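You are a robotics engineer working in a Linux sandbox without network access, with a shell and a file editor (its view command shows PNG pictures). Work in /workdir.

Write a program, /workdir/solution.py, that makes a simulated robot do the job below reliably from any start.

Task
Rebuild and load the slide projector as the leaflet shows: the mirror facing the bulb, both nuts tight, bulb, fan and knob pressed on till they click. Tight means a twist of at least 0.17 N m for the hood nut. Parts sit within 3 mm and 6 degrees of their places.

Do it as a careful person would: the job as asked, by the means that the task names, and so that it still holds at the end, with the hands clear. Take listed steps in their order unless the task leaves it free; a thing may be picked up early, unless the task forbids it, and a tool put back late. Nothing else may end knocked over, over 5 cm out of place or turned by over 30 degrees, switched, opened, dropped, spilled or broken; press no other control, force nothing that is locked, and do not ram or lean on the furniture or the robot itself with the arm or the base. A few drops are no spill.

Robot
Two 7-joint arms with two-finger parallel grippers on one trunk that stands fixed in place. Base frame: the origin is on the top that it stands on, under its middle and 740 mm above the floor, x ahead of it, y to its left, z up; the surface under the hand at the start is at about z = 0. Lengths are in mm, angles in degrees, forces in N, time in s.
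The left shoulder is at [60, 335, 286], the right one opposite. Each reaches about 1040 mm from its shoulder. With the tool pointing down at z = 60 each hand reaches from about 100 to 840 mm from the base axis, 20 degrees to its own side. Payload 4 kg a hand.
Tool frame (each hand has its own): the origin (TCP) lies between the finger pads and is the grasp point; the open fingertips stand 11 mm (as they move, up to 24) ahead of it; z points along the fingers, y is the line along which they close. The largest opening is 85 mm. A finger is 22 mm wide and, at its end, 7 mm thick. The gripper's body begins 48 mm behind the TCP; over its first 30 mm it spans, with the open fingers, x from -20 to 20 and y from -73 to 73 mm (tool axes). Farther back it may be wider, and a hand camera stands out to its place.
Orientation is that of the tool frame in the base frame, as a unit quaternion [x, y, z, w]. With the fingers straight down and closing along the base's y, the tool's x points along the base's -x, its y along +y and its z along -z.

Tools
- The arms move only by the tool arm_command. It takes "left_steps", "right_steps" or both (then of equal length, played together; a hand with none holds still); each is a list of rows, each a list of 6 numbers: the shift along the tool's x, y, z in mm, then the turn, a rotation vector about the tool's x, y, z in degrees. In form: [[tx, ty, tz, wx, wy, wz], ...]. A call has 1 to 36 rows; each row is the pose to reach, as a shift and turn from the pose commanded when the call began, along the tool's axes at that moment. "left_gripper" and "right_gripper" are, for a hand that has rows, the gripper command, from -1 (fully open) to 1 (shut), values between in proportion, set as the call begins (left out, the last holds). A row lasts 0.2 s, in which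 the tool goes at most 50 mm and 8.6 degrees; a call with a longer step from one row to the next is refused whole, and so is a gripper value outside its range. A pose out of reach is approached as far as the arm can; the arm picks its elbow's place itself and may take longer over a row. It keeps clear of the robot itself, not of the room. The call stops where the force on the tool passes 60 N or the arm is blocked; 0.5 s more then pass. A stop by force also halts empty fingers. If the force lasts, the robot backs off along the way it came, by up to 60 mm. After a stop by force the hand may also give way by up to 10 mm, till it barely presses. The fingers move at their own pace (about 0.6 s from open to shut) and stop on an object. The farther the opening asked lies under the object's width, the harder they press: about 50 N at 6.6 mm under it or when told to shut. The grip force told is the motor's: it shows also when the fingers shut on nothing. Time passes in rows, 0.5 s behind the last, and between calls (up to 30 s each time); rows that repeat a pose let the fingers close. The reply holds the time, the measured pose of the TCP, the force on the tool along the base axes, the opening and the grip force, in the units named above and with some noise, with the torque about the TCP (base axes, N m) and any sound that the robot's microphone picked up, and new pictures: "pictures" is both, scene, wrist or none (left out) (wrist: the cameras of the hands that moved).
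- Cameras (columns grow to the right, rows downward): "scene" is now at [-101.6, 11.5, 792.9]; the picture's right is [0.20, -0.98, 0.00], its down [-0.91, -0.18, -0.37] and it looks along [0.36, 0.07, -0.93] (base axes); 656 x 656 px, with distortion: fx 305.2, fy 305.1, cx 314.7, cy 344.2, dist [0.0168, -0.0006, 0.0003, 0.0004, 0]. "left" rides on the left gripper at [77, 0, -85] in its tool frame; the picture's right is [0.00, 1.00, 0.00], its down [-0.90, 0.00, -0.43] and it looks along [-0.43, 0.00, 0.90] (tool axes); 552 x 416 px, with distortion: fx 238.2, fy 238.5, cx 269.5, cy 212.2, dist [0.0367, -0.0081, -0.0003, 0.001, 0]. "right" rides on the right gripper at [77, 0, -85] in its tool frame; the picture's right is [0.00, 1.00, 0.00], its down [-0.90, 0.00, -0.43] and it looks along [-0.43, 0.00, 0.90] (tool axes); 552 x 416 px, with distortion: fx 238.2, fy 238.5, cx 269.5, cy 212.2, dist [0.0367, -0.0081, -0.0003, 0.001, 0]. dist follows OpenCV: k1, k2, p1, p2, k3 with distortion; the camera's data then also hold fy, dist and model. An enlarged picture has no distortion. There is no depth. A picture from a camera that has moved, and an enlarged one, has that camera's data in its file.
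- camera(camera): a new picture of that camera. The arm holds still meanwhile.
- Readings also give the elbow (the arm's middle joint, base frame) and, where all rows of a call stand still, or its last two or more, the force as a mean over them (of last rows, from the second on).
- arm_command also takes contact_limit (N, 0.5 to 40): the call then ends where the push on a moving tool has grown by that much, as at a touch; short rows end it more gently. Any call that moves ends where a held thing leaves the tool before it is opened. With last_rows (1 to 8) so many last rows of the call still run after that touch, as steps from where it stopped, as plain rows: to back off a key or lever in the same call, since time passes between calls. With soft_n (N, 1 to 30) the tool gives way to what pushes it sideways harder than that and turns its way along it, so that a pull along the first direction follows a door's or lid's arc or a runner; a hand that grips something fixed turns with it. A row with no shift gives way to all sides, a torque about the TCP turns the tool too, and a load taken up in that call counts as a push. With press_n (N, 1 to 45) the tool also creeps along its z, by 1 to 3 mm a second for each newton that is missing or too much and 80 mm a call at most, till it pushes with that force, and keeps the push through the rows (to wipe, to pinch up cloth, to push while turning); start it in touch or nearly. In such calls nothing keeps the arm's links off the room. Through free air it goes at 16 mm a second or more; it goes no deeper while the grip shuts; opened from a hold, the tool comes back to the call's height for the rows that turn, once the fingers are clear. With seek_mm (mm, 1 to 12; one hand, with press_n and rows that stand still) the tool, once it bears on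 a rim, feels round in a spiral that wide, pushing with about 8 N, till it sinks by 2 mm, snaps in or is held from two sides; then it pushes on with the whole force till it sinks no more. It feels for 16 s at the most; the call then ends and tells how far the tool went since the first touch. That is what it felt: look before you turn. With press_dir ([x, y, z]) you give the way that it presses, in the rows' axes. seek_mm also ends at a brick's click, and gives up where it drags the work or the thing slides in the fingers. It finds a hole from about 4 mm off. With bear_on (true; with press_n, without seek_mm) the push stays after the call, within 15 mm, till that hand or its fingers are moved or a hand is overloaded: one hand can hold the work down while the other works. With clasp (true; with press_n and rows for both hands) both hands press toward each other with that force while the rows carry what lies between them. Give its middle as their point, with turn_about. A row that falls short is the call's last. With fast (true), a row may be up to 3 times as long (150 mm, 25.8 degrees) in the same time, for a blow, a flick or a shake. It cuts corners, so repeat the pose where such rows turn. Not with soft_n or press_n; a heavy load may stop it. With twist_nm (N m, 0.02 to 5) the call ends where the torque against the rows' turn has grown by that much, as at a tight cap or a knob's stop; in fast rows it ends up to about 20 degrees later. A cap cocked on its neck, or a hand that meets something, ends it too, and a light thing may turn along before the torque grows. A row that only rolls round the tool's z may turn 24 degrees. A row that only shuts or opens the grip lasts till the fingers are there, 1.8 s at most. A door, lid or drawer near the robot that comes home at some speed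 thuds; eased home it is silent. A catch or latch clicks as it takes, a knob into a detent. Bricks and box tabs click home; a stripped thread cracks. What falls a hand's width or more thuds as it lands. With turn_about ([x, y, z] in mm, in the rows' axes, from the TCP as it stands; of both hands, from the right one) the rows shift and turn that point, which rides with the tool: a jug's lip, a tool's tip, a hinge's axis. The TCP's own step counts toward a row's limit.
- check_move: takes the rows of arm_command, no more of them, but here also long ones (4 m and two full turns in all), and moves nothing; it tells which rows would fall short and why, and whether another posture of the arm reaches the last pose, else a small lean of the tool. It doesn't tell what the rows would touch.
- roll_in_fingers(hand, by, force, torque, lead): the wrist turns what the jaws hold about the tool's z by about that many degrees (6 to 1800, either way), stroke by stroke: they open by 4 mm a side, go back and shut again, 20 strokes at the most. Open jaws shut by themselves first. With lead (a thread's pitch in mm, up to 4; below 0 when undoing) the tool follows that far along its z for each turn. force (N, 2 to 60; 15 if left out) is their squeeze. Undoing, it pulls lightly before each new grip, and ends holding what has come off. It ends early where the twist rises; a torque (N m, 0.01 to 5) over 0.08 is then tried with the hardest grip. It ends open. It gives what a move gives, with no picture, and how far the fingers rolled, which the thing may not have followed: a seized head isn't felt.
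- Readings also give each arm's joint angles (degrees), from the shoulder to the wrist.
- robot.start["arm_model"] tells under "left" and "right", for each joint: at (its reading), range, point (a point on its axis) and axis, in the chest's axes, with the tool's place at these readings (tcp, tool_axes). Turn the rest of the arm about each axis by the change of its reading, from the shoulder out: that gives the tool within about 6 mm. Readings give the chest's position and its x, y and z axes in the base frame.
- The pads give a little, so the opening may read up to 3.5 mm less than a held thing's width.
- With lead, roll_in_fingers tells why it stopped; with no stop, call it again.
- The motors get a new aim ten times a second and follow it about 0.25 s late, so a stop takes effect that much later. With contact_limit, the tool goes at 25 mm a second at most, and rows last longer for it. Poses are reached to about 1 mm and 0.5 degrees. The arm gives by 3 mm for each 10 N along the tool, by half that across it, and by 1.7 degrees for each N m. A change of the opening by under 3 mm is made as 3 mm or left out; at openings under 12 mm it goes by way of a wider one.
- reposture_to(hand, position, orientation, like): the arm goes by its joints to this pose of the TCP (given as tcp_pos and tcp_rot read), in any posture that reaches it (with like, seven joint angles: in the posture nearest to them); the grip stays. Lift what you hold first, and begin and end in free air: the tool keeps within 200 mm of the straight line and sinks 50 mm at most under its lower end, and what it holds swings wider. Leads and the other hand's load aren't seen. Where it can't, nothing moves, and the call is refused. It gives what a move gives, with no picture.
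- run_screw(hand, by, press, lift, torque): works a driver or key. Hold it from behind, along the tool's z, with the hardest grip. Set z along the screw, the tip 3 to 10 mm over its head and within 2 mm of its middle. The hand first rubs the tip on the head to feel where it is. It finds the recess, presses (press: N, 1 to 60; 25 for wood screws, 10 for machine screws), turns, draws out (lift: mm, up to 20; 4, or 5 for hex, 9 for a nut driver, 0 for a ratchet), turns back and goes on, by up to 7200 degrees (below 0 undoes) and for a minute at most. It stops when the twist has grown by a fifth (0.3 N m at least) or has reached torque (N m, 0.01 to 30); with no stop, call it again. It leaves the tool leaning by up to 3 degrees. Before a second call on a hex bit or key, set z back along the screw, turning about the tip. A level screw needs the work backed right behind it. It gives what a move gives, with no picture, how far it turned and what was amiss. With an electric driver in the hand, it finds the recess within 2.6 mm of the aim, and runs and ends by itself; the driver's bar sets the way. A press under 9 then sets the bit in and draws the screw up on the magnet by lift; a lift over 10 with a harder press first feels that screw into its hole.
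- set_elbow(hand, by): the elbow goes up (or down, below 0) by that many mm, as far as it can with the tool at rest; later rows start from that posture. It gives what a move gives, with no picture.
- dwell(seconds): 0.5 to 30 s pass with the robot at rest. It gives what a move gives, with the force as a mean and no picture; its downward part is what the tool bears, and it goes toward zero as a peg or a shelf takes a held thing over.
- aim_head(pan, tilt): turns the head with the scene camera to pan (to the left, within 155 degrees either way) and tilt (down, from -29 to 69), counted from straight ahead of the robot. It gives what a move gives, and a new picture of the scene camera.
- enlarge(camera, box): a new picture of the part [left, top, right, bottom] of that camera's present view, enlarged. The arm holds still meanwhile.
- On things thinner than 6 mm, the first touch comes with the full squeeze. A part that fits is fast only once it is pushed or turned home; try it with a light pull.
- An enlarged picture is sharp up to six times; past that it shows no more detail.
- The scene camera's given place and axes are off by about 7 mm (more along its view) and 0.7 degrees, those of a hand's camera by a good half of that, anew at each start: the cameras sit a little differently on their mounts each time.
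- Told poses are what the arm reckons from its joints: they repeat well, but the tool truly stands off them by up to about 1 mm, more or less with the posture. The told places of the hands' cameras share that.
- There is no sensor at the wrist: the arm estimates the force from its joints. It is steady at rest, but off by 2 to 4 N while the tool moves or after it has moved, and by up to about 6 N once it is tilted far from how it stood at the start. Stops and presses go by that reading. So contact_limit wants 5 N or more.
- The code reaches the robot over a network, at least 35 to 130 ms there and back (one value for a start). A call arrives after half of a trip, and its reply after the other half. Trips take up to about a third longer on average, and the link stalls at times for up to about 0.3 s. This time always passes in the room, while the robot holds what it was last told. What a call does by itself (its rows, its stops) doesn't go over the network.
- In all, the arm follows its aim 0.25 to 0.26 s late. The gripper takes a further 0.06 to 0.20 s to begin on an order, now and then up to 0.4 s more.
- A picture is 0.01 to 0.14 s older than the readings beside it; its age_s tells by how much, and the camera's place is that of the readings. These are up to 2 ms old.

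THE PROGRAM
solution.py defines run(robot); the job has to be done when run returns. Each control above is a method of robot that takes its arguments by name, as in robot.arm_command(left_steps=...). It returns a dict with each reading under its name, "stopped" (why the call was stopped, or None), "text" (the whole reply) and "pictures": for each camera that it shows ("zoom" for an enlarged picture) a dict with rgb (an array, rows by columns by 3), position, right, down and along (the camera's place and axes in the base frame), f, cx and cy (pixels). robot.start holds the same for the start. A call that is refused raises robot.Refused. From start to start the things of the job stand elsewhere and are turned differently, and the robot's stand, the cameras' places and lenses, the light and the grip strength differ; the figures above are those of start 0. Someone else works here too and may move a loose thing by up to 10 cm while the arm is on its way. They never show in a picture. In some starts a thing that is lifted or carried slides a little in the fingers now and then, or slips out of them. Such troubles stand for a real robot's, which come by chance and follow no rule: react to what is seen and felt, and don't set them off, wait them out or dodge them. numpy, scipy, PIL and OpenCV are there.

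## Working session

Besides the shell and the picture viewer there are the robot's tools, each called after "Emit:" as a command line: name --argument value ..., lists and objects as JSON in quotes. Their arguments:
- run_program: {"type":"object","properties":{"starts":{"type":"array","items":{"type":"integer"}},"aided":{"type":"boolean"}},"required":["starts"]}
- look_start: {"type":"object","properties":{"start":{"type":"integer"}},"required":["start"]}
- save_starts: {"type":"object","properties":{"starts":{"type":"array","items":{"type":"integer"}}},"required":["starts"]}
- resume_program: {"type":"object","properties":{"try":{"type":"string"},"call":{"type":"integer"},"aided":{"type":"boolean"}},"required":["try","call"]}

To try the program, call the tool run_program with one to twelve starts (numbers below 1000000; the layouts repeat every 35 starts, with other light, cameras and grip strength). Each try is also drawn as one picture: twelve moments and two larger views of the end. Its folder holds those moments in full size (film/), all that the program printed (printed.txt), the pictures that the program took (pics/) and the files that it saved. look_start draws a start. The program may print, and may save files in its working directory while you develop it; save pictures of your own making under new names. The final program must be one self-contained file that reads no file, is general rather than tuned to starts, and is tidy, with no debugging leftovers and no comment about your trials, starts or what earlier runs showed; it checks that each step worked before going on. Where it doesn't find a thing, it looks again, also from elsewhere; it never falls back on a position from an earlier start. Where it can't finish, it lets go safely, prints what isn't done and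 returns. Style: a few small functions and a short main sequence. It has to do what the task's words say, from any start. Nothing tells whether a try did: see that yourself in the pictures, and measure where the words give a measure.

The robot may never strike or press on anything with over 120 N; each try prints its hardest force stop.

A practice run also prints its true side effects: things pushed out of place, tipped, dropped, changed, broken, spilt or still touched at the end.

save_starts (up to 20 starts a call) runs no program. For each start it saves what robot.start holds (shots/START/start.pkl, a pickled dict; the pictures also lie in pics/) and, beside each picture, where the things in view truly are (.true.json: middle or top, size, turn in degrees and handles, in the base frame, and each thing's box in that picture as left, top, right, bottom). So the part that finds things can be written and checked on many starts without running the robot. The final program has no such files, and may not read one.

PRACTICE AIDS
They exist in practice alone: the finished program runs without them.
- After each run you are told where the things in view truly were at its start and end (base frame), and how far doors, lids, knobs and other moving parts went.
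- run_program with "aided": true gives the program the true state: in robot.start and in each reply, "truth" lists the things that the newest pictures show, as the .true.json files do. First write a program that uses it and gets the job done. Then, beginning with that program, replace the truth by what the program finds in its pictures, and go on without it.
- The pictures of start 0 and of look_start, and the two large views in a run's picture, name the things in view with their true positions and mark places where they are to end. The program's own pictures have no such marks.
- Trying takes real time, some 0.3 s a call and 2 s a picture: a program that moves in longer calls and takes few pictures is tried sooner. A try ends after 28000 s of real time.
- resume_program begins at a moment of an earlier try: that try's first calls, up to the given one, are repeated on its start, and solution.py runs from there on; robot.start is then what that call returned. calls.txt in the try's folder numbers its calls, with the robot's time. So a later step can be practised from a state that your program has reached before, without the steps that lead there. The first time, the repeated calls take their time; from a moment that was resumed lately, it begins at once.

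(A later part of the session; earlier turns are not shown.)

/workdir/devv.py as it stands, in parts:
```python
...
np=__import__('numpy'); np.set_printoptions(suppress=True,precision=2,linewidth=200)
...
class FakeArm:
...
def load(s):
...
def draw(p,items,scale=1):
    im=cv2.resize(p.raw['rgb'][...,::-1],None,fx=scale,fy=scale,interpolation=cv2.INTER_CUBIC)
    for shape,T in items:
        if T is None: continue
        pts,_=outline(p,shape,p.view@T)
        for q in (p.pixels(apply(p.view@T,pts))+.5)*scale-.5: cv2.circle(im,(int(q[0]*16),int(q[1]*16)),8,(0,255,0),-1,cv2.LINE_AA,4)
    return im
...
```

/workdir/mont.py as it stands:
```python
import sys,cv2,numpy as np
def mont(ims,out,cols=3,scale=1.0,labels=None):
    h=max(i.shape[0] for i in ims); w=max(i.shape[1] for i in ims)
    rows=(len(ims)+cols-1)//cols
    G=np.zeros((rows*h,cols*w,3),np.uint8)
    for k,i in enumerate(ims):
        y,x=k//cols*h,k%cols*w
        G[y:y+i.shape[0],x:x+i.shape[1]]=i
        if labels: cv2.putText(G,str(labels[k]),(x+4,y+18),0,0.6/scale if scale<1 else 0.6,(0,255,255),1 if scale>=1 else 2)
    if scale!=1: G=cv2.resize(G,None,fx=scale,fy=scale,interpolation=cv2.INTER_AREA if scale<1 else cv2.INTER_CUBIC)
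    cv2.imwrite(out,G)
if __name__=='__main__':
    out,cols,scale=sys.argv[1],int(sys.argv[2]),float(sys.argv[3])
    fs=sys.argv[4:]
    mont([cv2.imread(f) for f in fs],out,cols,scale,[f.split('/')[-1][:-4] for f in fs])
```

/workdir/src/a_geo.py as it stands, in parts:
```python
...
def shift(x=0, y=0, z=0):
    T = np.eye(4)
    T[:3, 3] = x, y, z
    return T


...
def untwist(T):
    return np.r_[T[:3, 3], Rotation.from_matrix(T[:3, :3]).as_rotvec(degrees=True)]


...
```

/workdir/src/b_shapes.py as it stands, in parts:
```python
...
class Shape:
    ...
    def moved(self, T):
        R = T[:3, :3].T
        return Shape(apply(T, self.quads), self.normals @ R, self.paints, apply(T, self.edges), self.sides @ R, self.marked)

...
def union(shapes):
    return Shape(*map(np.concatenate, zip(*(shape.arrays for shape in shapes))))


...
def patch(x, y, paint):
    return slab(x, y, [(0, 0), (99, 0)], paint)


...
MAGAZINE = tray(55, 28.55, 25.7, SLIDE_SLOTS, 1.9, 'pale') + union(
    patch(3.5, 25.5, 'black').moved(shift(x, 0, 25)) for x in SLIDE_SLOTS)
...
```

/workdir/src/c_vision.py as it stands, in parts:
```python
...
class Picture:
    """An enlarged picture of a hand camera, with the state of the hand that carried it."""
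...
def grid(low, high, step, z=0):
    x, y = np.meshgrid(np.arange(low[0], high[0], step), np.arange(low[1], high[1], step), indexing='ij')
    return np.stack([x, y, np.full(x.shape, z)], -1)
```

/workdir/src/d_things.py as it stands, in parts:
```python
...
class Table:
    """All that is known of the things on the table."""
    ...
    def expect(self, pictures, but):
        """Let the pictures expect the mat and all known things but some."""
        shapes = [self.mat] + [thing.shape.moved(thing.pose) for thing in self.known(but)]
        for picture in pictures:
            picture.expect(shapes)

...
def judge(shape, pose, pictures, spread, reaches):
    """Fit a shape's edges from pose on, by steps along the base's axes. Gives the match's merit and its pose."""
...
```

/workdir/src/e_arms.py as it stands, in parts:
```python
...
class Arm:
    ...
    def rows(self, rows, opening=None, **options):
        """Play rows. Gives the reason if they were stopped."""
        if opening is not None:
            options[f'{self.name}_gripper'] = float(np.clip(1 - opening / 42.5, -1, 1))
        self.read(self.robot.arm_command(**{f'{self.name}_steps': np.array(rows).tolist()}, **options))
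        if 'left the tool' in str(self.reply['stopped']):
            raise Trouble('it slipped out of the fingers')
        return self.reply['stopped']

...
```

```bash
cd /workdir
F='^ File\|~~\|^ self\|^ bench\|^ raise\|^ if \|^ arm\|^ gap\|^Traceback\|^ $'
W=250 ./lg 021_start7 "checkpoint fan" v | grep -v "$F" | head -22; echo; grep -B1 -h 'fell short' runs/021_start9/log.txt | head -0; grep -h 'out of reach' runs/021_start*/log.txt | sed 's/  */ /g; s/arm_command//' | cut -c1-400; ./lg 021_start8 "checkpoint fan" | head -5 | cut -c1-900; ./lg 021_start38 | grep nut
```

```text
==== checkpoint fan call 98 cpu 70.86 
plan bulb 7.02 left 0 False 
 #99 t=285.3 left 15 [ -0.6 -219.3 72.9 -1.2 -45. -2.9] {'left_gripper': 0.27} -> [204.4, 487.5, 96.5] F[0.0, 0.0, -1.1] o30.8 q[-33 43 12 110 -1 72 11] 
refit bulb 1.21 [ 0.45 1.34 -0.77] [0. 0. 1.4] [17]
 #101 t=287.9 left 8 [-16.7 -1.5 82.2 -1. -0.2 -0.9] -> [147.0, 447.7, 49.7] F[-1.5, 0.3, -0.2] o30.8 q[-35 46 12 124 -2 56 12] 
 #102 t=289.6 left 6 [17.5 -0.1 17.5 -0. 0.1 -0.1] {'contact_limit': 8} -> [147.3, 447.4, 25.7] F[-0.3, -1.1, -0.9] o30.8 q[-36 50 12 123 -3 52 12] 
 #103 t=291.2 left 3 [0. 0. 0. 0. 0. 0.] {'left_gripper': 1.0} -> [147.3, 447.4, 25.7] F[-0.2, -1.0, -0.7] o17.6 q[-36 50 12 123 -3 52 12] 
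 #104 t=292.6 left 4 [-21.2 -0. -21.2 -0. 0. 0. ] -> [147.0, 447.7, 55.3] F[0.8, 0.1, -2.3] o17.6 q[-35 46 12 124 -2 56 12] 
 #105 t=300.8 left 36 [-33.2 228.3 -92.8 -0.4 8.3 145.2] -> [318.8, 291.2, 144.7] F[-0.4, 1.4, -2.4] o17.6 q[-46 45 -45 109 1 70 106] 
 #106 t=302.9 left 8 [ 23.8 -36.6 20. 0.8 1.5 27.1] -> [338.4, 249.4, 132.2] F[-0.4, 1.4, -1.8] o17.6 q[-44 53 -54 107 6 66 122] 
held bulb 0.38 [-2.96 0.15 0.71 -0.06 -6.9 -0. ] 0.28 [18]
truth err(tool) [11.8 -0.36 6.52] tilt 12 mine 7.11 
pin body 0.41 [-0.32 0.16 -0.72 0.03] [0.11 0.13 0.19 0.07] [19]
 #108 t=304.9 left 6 [-16.7 -0.4 15.8 0.3 7.1 -0.1] {'contact_limit': 8} -> [339.3, 249.6, 109.2] F[-1.3, 0.6, 0.3] o17.6 q[-44 60 -52 104 5 68 124] 
held bulb 0.33 [-0.09 0.1 -0.02 0.03 -1.06 0.07] 0.33 [20]
truth err(tool) [12.69 -0.31 6.62] tilt 19 mine 1.29 
pin body 0.37 [ 0.01 -0.08 -0.75 -0.04] [0.1 0.11 0.14 0.07] [21]
 #110 t=306.6 left 4 [-9.9 -0.1 4.1 -0.1 1.3 0.2] {'contact_limit': 8} -> [340.8, 251.9, 98.8] F[-0.5, 0.4, -1.1] o17.6 q[-44 63 -51 103 6 68 125] 
 #111 t=309.1 left 10 [-14.4 -0.4 10.6 -0.3 -0.2 0. ] {'contact_limit': 6} -> [341.8, 250.8, 81.1] F[-1.9, -0.7, -0.6] o17.6 q[-43 65 -50 103 7 67 126] 
seek bulb (2.8, 0) -5.68 -5.68 [-0.86 2.21 -5.68] 0.00 [-1.9 -0.7 -0.6] None 
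gap (2.8, 0) -5.68 
 #112 t=310.7 left 5 [ 14.2 -0. -10.6 0. 0. -0. ] -> [341.7, 251.7, 98.6] F[-1.5, -0.7, -1.6] o17.2 q[-44 63 -51 103 6 69 125] 

 #55 t=200.9  right 35 [153.4 -2.9 27.4 4.2 -63.4 -31.2] {'right_gripper': -1.0} -> [127.4, 185.0, 314.2] F[-0.2, 0.6, 0.1] o85.3 q[ 81 49 -38 42 42 117 -76] ['right hand out of reach, approached as far as the arm can: row 20 (row 20: the arm would meet the other arm; short by 3.0 mm and 3.0 degrees)']
 #142 t=528.2  right 33 [ 74.5 -192.8 114.1 -17.7 49.6 86. ] {'right_gripper': -1.0} -> [103.2, 192.6, 302.0] F[-1.0, -0.2, 1.5] o84.7 q[ 86 48 9 38 -8 114 -5] ['right hand out of reach, approached as far as the arm can: row 2 (row 2: the arm would meet the other arm; short by 5.0 mm and 3.0 degrees)']
 #143 t=528.9  right 3 [-19.8 0.3 -56.6 -0. 0. 0. ] {'right_gripper': -1.0} -> [103.4, 192.4, 311.2] F[-0.1, -0.4, 1.2] o84.7 q[ 86 48 8 35 -8 116 -5] ['right hand out of reach, approached as far as the arm can: row 1 (row 1: the arm would meet the other arm; short by 21.0 mm and 0.0 degrees)']
 #216 t=799.3  right 36 [-270.1 -272.6 -378. -32.8 15.3 64.8] {'right_gripper': -1.0} -> [99.2, -106.4, 396.5] F[0.4, -1.3, 1.6] o85.1 q[ 98 14 14 86 5 118 -11] ['right hand out of reach, approached as far as the arm can: row 18 (row 18: joint 6 at its end (1 is at the shoulder); short by 30.0 mm and 0.0 degrees)']
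 #217 t=800.2  right 3 [-33.5 16.1 -47.1 -0. 0. 0. ] {'right_gripper': -1.0} -> [99.2, -106.4, 397.5] F[-0.3, -1.2, 1.1] o85.1 q[103 14 20 86 5 118 -10] ['right hand out of reach, approached as far as the arm can: row 1 (row 1: joint 6 at its end (1 is at the shoulder); short by 29.0 mm and 0.0 degrees)']
 #231 t=868.2  left 36 [ 42.7 206.8 -2.5 14.7 56.5 -84.4] {'left_gripper': -1.0} -> [-39.4, -158.0, 178.9] F[1.0, 0.8, 3.5] o85.1 q[ 100 58 -45 65 56 107 -150] ["left hand out of reach, approached as far as the arm can: row 34 (row 34: the arm would meet the robot's body; short by 9.0 mm and 4.0 degrees)"]
 #233 t=872.5  left 32 [218.3 45.3 70.3 -10.3 -56.6 60.7] {'left_gripper': -1.0} -> [61.0, -168.1, 309.0] F[-1.5, 0.3, 2.8] o85.1 q[100 48 13 40 3 117 -72] ['left hand out of reach, approached as far as the arm can: row 16 (row 16: joint 6 at its end (1 is at the shoulder); short by 7.0 mm and 2.0 degrees)']
 #234 t=873.3  left 3 [ 5.5 -26.7 -53.4 0. 0. 0. ] {'left_gripper': -1.0} -> [61.0, -168.0, 313.7] F[-0.5, 1.2, 3.2] o85.1 q[100 47 13 40 4 117 -72] ['left hand out of reach, approached as far as the arm can: row 1 (row 1: joint 6 at its end (1 is at the shoulder); short by 25.0 mm and 1.0 degrees)']
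 #235 t=874.7  left 36 [ 47.8 -744.3 277.9 -20.4 -20.6 -59.2] -> [69.5, -166.9, 314.7] F[-0.5, -1.4, 2.8] o85.1 q[ 99 47 13 40 4 117 -71] ['left hand out of reach, approached as far as the arm can: row 2 (row 2: the arm would meet the other arm; short by 26.0 mm and 2.0 degrees)']
 #236 t=875.5  left 3 [ 5.8 -26.3 -53.6 0. -0. -0. ] {'left_gripper': -1.0} -> [70.3, -166.4, 320.1] F[-0.5, 1.1, 1.9] o85.1 q[100 47 16 40 2 117 -70] ['left hand out of reach, approached as far as the arm can: row 1 (row 1: joint 6 at its end (1 is at the shoulder); short by 25.0 mm and 0.0 degrees)']
 #237 t=877.1  left 23 [ 55.4 43.9 160.3 -26. 9.8 65.8] {'left_gripper': -0.48235294117647065} -> [72.1, -168.5, 315.8] F[-1.0, 1.0, 3.7] o63.1 q[100 46 15 41 2 116 -68] ['left hand out of reach, approached as far as the arm can: row 2 (row 2: the arm would meet the other arm; short by 5.0 mm and 2.0 degrees)']
 #238 t=878.4  left 3 [ 4.7 -25.6 -54.1 -0. -0. 0. ] {'left_gripper': -1.0} -> [72.7, -167.4, 325.7] F[0.3, 0.8, 2.0] o85.1 q[100 46 15 39 2 118 -68] ['left hand out of reach, approached as far as the arm can: row 1 (row 1: joint 6 at its end (1 is at the shoulder); short by 20.0 mm and 0.0 degrees)']
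 #239 t=880.1  left 34 [167.5 15.3 216.1 -22.8 17.8 95.1] {'left_gripper': -0.6494117647058821} -> [75.6, -169.4, 323.2] F[-0.1, 0.2, 1.1] o70.3 q[ 99 46 15 40 3 117 -67] ['left hand out of reach, approached as far as the arm can: row 2 (row 2: the arm would meet the other arm; short by 6.0 mm and 2.0 degrees)']
 #240 t=881.4  left 3 [ 4.2 -25.3 -54.2 -0. -0. -0. ] {'left_gripper': -1.0} -> [74.7, -168.3, 328.0] F[-0.6, 1.6, 1.7] o85.1 q[101 46 19 39 0 118 -65] ['left hand out of reach, approached as far as the arm can: row 1 (row 1: joint 6 at its end (1 is at the shoulder); short by 25.0 mm and 0.0 degrees)']
 #241 t=883.2  left 30 [ 285.2 -567.5 440.8 -21. -15.8 -54. ] {'left_gripper': 0.12941176470588234} -> [79.0, -168.1, 326.6] F[1.1, -0.1, 0.7] o36.9 q[100 46 19 39 0 117 -65] ['left hand out of reach, approached as far as the arm can: row 2 (row 2: the arm would meet the other arm; short by 29.0 mm and 2.0 degrees)']
 #242 t=884.4  left 3 [ 4.2 -25.3 -54.2 -0. -0. -0. ] {'left_gripper': -1.0} -> [79.0, -168.1, 326.7] F[1.2, -0.1, 0.7] o84.7 q[100 46 19 39 0 117 -65] ['left hand out of reach, approached as far as the arm can: row 1 (row 1: joint 6 at its end (1 is at the shoulder); short by 30.0 mm and 0.0 degrees)']
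 #246 t=917.7  left 36 [-205. 200.8 -460.9 29.6 28.1 -60.1] {'left_gripper': -1.0} -> [64.7, -16.9, 386.8] F[-0.5, -0.2, -1.4] o85.1 q[ 92 26 2 66 1 117 -27] ['left hand out of reach, approached as far as the arm can: row 15 (row 15: joint 6 at its end (1 is at the shoulder); short by 37.0 mm and 1.0 degrees)']
 #247 t=918.5  left 3 [-24.4 -15.4 -52.6 0. -0. -0. ] {'left_gripper': -1.0} -> [65.0, -16.7, 388.2] F[-0.3, -1.1, -1.4] o85.1 q[ 94 26 7 66 0 118 -26] ['left hand out of reach, approached as far as the arm can: row 1 (row 1: joint 6 at its end (1 is at the shoulder); short by 29.0 mm and 0.0 degrees)']
 #138 t=517.5  left 36 [-156.9 76.7 -396.6 23.5 28.9 -43.6] {'left_gripper': -1.0} -> [104.1, 137.9, 460.2] F[-0.2, 0.2, -0.4] o84.8 q[ 41 -1 -43 83 7 118 -54] ['left hand out of reach, approached as far as the arm can: row 20 (row 20: joint 6 at its end (1 is at the shoulder); short by 5.0 mm and 0.0 degrees)']
 #139 t=518.3  left 3 [ -5.7 -20.4 -56.1 0. 0. 0. ] {'left_gripper': -1.0} -> [104.1, 137.8, 460.1] F[-0.2, 0.2, -0.5] o84.8 q[ 41 -1 -43 83 7 118 -54] ['left hand out of reach, approached as far as the arm can: row 1 (row 1: joint 6 at its end (1 is at the shoulder); short by 30.0 mm and 0.0 degrees)']
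 #155 t=598.4  left 36 [-251.2 288.2 -411.4 32.2 12.1 -62.6] {'left_gripper': -1.0} -> [92.1, 99.9, 391.9] F[-1.6, -1.4, -0.8] o85.2 q[ 91 15 5 85 4 118 -39] ['left hand out of reach, approached as far as the arm can: row 23 (row 23: joint 6 at its end (1 is at the shoulder); short by 4.0 mm and 0.0 degrees)']
 #156 t=599.4  left 3 [-25.1 -27.2 -47.2 0. 0. 0. ] {'left_gripper': -1.0} -> [92.1, 100.0, 392.5] F[-1.7, -1.5, -0.7] o85.2 q[ 96 16 13 85 3 118 -36] ['left hand out of reach, approached as far as the arm can: row 1 (row 1: joint 6 at its end (1 is at the shoulder); short by 29.0 mm and 0.0 degrees)']
 #151 t=414.0  right 17 [ 176.1 -210.4 19.6 0. -0.3 -40.5] {'right_gripper': -0.388235294117647} -> [310.5, 262.2, 162.4] F[2.5, 0.8, -1.2] o59.2 q[ 48 79 -103 48 -90 -107 175] ['right hand out of reach, approached as far as the arm can: row 13 (row 13: joint 7 at its end (1 is at the shoulder); short by 20.0 mm and 3.0 degrees)']
 #152 t=415.4  right 3 [ 0.2 0. -80. -0. 0. 0. ] {'right_gripper': -1.0} -> [312.0, 261.1, 171.6] F[1.5, 0.6, -1.2] o85.3 q[ 48 78 -103 47 -90 -107 175] ['right hand out of reach, approached as far as the arm can: row 1 (row 1: joint 7 at its end (1 is at the shoulder); short by 31.0 mm and 1.0 degrees)']
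 #153 t=416.8 set_elbow right {'by': 153.11940549649088} -> [312.0, 261.0, 171.5] F[1.6, 0.6, -1.2] o85.3 q[ 48 78 -103 47 -90 -107 175] ['right hand out of reach, approached as far as the arm can: row 1']
 #242 t=633.1 set_elbow right {'by': 103.44654695535448} -> [293.1, 51.1, 133.5] F[1.9, 0.0, -2.3] o12.8 q[ 23 45 -59 99 -138 -62 175] ['right hand out of reach, approached as far as the arm can: row 1']
 #245 t=636.4 set_elbow right {'by': 68.3918230044721} -> [292.9, 51.2, 174.7] F[1.9, 0.6, -0.9] o12.8 q[ 20 44 -66 96 -138 -70 174] ['right hand out of reach, approached as far as the arm can: row 1']
 #288 t=732.2  right 21 [ 145.5 -389.9 -204.8 -44.7 0.4 -96.3] -> [465.9, -110.8, 151.8] F[-0.4, -0.8, -1.2] o23.9 q[ 5 75 -92 79 -107 -118 175] ['right hand out of reach, approached as far as the arm can: row 15 (row 15: joint 6, 7 at its end (1 is at the shoulder); short by 18.0 mm and 3.0 degrees)']
==== checkpoint fan call 109 cpu 73.55 
plan bulb 4.91 left 0 False 
refit bulb -0.18 [ 1.21 -1.08 0.07] [ 0. 0. -0.46] [21]
<run_path>.Trouble: the bulb is not where it was
==== checkpoint bulb call 112 cpu 74.25 
match front nut 1.13 [479.1 144.1 0. 0. -0. 4.7] 
match rear nut 0.67 [ 591.7 -156. -0. -0. -0. -10.5] 
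```

```bash
cd /workdir; grep '^   #' runs/021_start9/log.txt | awk '{n=substr($1,2)+0} n>=46 && n<=56 || (n>=98 && n<=104) || (n>=144 && n<=151)' | sed -E 's/ +/ /g; s/arm_command//; s/F\[[^]]*\]//; s/\[[^]]*\] (\{[^}]*\} )?->/->/' | cut -c1-150; ./dm 021_start7 3 0.55 17 18 20; ls runs/021_start8/dbg | sed -n '40,42p'
```

```text
 #47 t=136.3  left 13 -> [328.5, 105.4, 364.8]  o85.3 q[ 26 5 -6 91 -9 84 -87] 
 #49 t=171.7  left 23 -> [256.1, 179.0, 95.7]  o85.3 q[ 64 38 1 118 24 61 -164] 
 #51 t=179.8  left 36 -> [261.5, 291.2, 100.4]  o85.3 q[ 1 38 -23 116 15 66 -43] 
 #52 t=187.6  left 36 -> [280.8, 379.0, 96.1]  o85.3 q[-67 53 -56 115 20 65 65] 
 #53 t=191.4  left 16 -> [289.8, 434.2, 96.5]  o85.3 q[-92 66 -71 115 29 65 102] 
 #55 t=194.4 set_elbow left {'by': 147.95285923487455} -> [289.7, 434.2, 96.1]  o85.3 q[-64 40 -20 116 -12 59 152] 
 #56 t=202.3  left 36 -> [281.6, 325.0, 159.1]  o85.3 q[ -4 22 1 118 -4 67 32] 
 #98 t=300.4  left 20 -> [370.4, 484.9, 119.5]  o30.9 q[-18 38 18 98 -13 71 4] 
 #100 t=302.9  left 7 -> [336.4, 460.2, 52.6]  o30.9 q[-18 41 18 110 -17 57 7] 
 #101 t=304.9  left 7 -> [337.2, 459.9, 26.7]  o30.9 q[-18 45 17 110 -18 54 7] 
 #102 t=306.6  left 3 -> [337.3, 459.8, 26.9]  o17.6 q[-18 45 17 110 -18 54 7] 
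 #103 t=308.1  left 5 -> [336.6, 459.6, 57.5]  o17.6 q[-18 41 18 109 -17 58 6] 
 #104 t=310.9  left 10 -> [390.2, 422.7, 56.5]  o17.6 q[-20 39 21 116 -42 53 -18] 
 #144 t=397.0  right 7 -> [369.2, 50.8, 123.0]  o0.0 q[ 13 71 -90 92 -109 -90 136] 
 #145 t=399.9  right 15 -> [370.1, 51.4, 111.3]  o0.0 q[ 13 72 -90 92 -107 -89 136] ["stopped in row 11 (right hand): the force on the tool changed by
 #146 t=402.7  right 17 -> [370.8, 53.8, 110.5]  o0.0 q[ 13 72 -89 93 -107 -88 136] ['heard: snap', "stopped in row 11 (right hand): the force on the 
 #147 t=404.4  right 5 -> [370.1, 50.3, 137.6]  o0.0 q[ 13 70 -91 91 -110 -90 137] 
 #148 t=407.4 set_elbow right {'by': 189.0818082941781} -> [369.4, 50.6, 137.4]  o0.0 q[ 32 38 -30 92 -159 -56 172] 
 #149 t=409.0  right 5 -> [370.1, 50.5, 178.1]  o0.0 q[ 28 37 -38 88 -156 -63 170] 
 #151 t=414.0  right 17 -> [310.5, 262.2, 162.4]  o59.2 q[ 48 79 -103 48 -90 -107 175] ['right hand out of reach, approached as far as the arm can: ro
024_pin_body.jpg
024_pin_body.pkl
025_held_mirror.jpg
```

View /workdir/tmp/m.jpg

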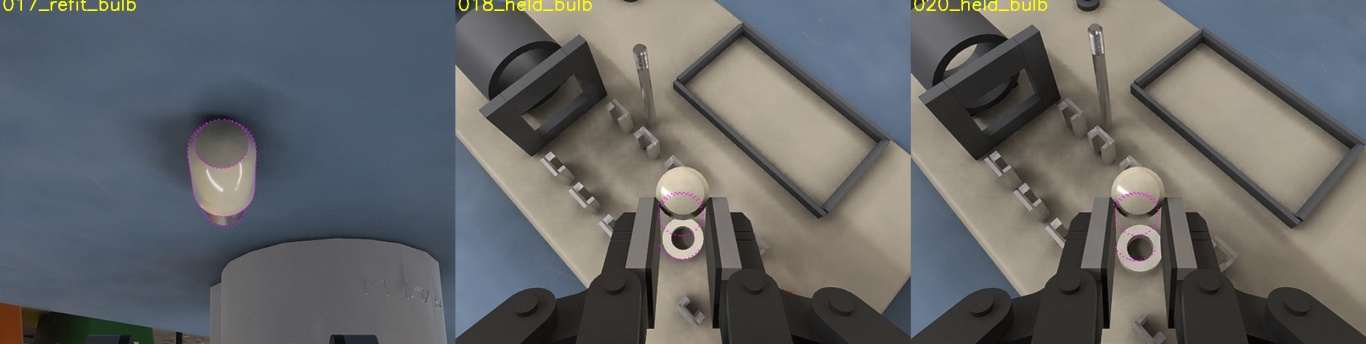

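```bash
cd /workdir; for s in 40 45 46; do echo == $s; grep -h '^dropped\|Trouble:' runs/021_start$s/log.txt | sed 's/  */ /g; s/\.0\b//g' | cut -c1-140; done; D=runs/021_start45/dbg; python3 mont.py tmp/m.jpg 3 0.62 $(ls $D/*look_mirror0* | head -3) $(ls $D/*look_front_cond* | head -3) $(ls $D/*look_green* | head -3)
```

```text
== 40
dropped mirror [248.54 375.92 58.9 ] [([248, 376, 29], 0, -112)] 
dropped rear condenser [350.47 153.21 99.15] [([343, 137, 71], 0, -165), ([235, 343, 29], 0, -112)] 
dropped heat filter [261.41 410.12 59.71] [([261, 410, 29], 0, -111)] 
dropped front condenser [279.01 122.68 100.79] [([343, 137, 71], 0, -165), ([278, 121, 47], 91, -94)] 
<run_path>.Trouble: the right arm did not get there: it fell short
dropped bulb [286.02 150.25 68.82] [([289, 165, 9], 90, -99)] 
<run_path>.Trouble: the rear nut is not in the fingers
dropped knob [266.52 77.68 99.02] [] 
dropped lens [ 406.54 -401.05 52.2 ] [([398, -412, 23], 36, -75)] 
<run_path>.Trouble: the right arm did not get there: it fell short
<run_path>.Trouble: the left arm did not get there: it fell short
<run_path>.Trouble: the left arm did not get there: it fell short
<run_path>.Trouble: the left arm did not get there: it fell short
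<run_path>.Trouble: the left arm did not get there: it fell short
<run_path>.Trouble: the left arm did not get there: it fell short
== 45
dropped mirror [361.43 246.06 98.75] [([362, 239, 23], 8, 130)] 
dropped rear condenser [393.84 296.42 99.99] [([391, 327, 5], 90, -118), ([238, 366, 29], 0, -122)] 
dropped heat filter [384.37 258.55 118.93] [([409, 267, 6], 90, -38)] 
dropped front condenser [336.04 242.61 85.76] [([390, 328, 5], 89, -43), ([309, 250, 9], 90, -165)] 
dropped fan [389.64 183.81 128.93] [([448, 149, 15], 127, 177)] 
dropped bulb [135.93 38.4 39.08] [([140, 16, 9], 90, 168)] 
dropped rear nut [379.23 22.74 108.58] [] 
dropped knob [ 397.82 -162.48 72.63] [] 
dropped lens [370.31 -29.63 128.77] [([276, -229, 23], 8, 84)] 
dropped white slide [241.03 -21.65 93.93] [([245, 12, 42], 90, -172)] 
<run_path>.Trouble: the left arm did not get there: it fell short
dropped yellow slide [279.07 46.11 113.23] [([276, 90, 42], 90, -74)] 
dropped green slide [259.44 66.83 113.75] [([315, 80, 54], 76, 0)] 
dropped magazine [ 204.19 -403.3 30.74] [([202, -406, 13], 0, 165)] 
dropped hood [493.76 377.05 29.89] [([490, 350, 40], 0, -98)] 
== 46
dropped mirror [240.58 350.28 89.48] [([231, 289, 3], 90, -21)] 
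dropped rear condenser [243.94 348.75 58. ] [([249, 456, 29], 0, -93), ([244, 348, 29], 0, -94)] 
dropped heat filter [263.41 395.87 63.3 ] [([265, 396, 43], 0, -84)] 
dropped front condenser [259.98 445.55 59.51] [([264, 441, 43], 0, -99), ([244, 348, 29], 0, -94)] 
<run_path>.Trouble: the left arm did not get there: it fell short
<run_path>.Trouble: the left arm did not get there: it fell short
<run_path>.Trouble: it slipped out of the fingers
dropped knob [ 432.99 -107.3 79.99] [] 
dropped lens [462.44 42.61 53.69] [([449, 49, 23], 30, 99)] 
dropped white slide [281.11 -39.69 106.4 ] [([253, -69, 25], 90, -22)] 
dropped blue slide [ 299.49 -204.68 59.08] [([301, -204, 33], 6, -73)] 
dropped yellow slide [288.03 -34.43 108.26] [([222, -138, 2], 90, -53)] 
dropped green slide [ 309.06 -234.6 59.04] [([309, -234, 31], 1, -73)] 
dropped magazine [ 501.34 -281.89 30.73] [([504, -282, 13], 0, 83)] 
dropped hood [549.93 369.06 29.42] [([545, 366, 40], 0, -155)] 
```

View /workdir/tmp/m.jpg

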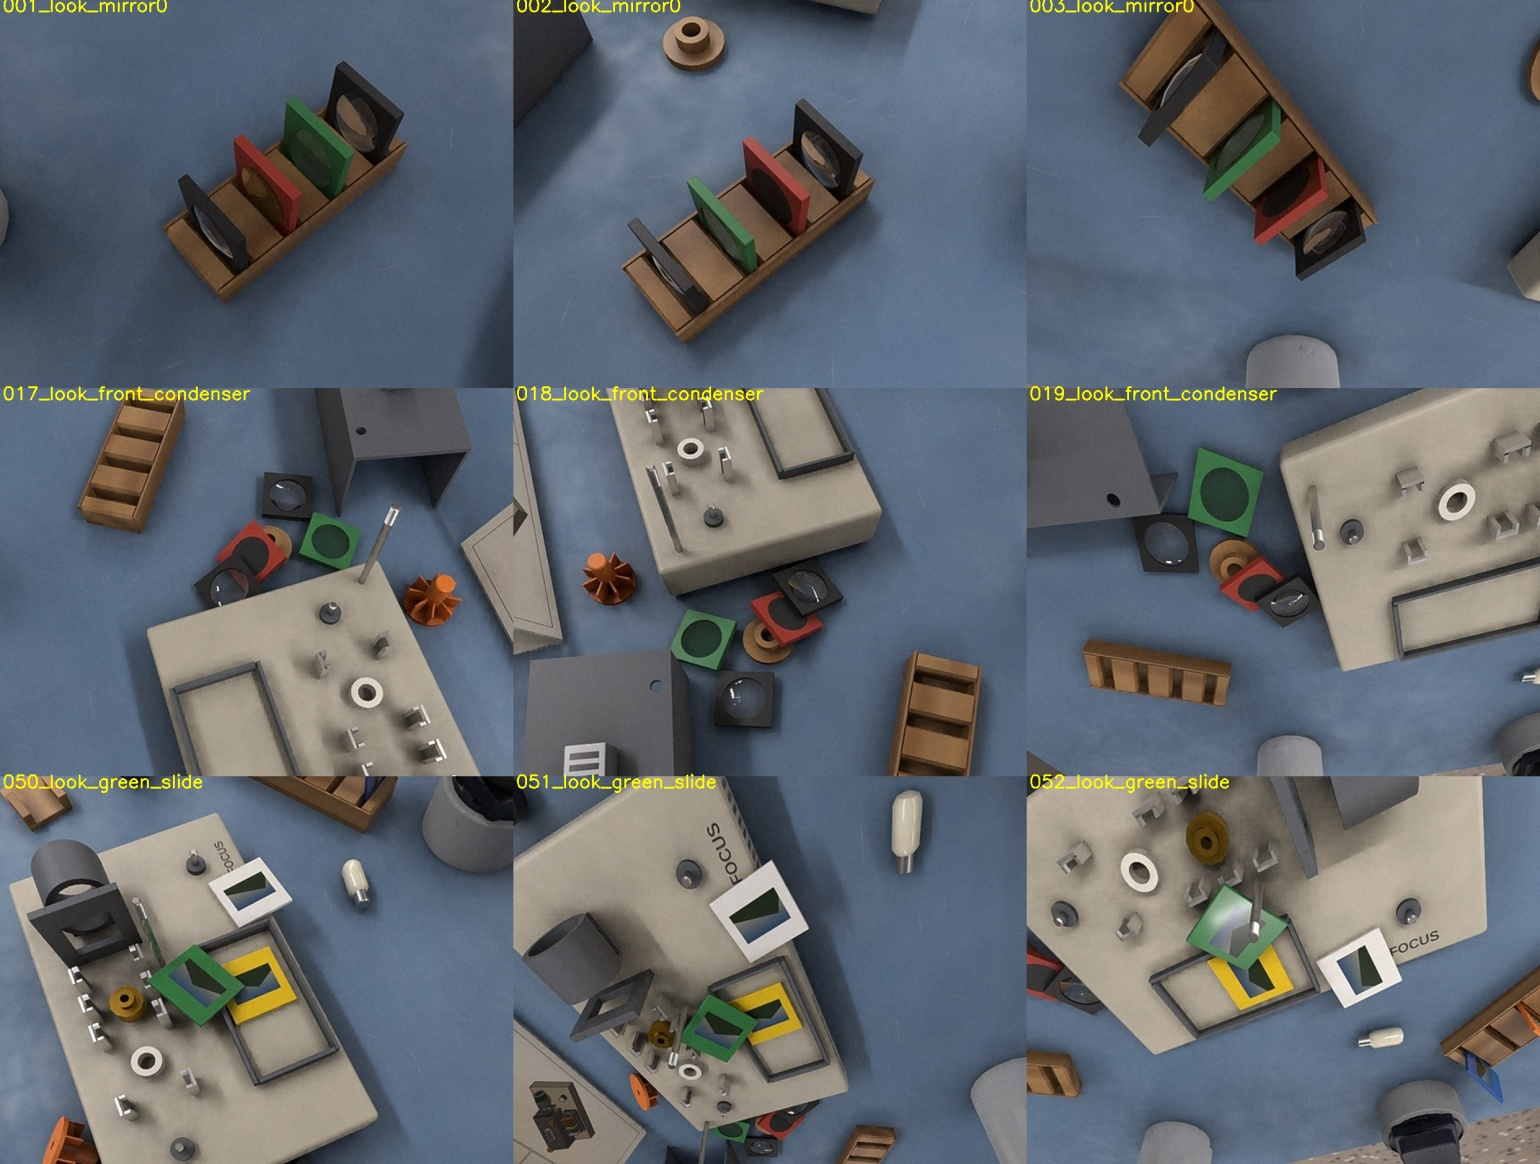

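```bash
cd /workdir; cat >> devv.py <<'EOF'
def world(st):
    W=Table(); by={x.name:x for x in (*W.loose,*W.optics,*W.slides)}
    for h,v in st['arms'].items(): by[h]=FakeArm(h); by[h].eye,by[h].mat,by[h].pose=v
    for n,(b,l) in st['things'].items(): by[n].base,by[n].local=by.get(b),l
    W.low,W.high=st['low'],st['high']; W.mat=union(patch(25, 25, 'mat').moved(shift(*corner + [25, 25, -1])) for corner in grid(W.low - 10, W.high - 20, 50).reshape(-1, 3))
    return W,by
def drop(f):
    d=pickle.load(open(f,'rb')); W,by=world(d['state']); P=[]
    for data,tool,h,op in d['pics']:
        A=by[h]; A.pose,A.opening=tool,op; p=Picture(data,A); p.raw=data; P.append(p)
    return P,W,by,d
EOF
cat > t17.py <<'EOF'
from devv import *
ims=[]
for s in (0,8):
    P,W,by,d=drop(f'runs/021_start{s}/drop_magazine0.pkl')
    W.expect(P,[W.magazine]); m,pose=judge(MAGAZINE,W.magazine.pose,P,[3,3,1,.1,.1,2],(4,3,2,1.5,1,.7)); print(m,untwist(pose),len(P),P[0].rgb.shape)
    for p in P[:2]: ims.append(draw(p,[(MAGAZINE,pose)],1.3))
cv2.imwrite('tmp/m.jpg',np.vstack([np.hstack(ims[:2]),np.hstack(ims[2:4])]))
EOF
python3 t17.py
```

```text
-0.334900637636141 [ 372.79 -206.13   -0.4     0.04    0.05  -84.52] 4 (417, 552, 3)
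1.22903306884535 [ 347.21  -78.77    0.45   -0.05   -0.05 -107.58] 4 (417, 552, 3)
```

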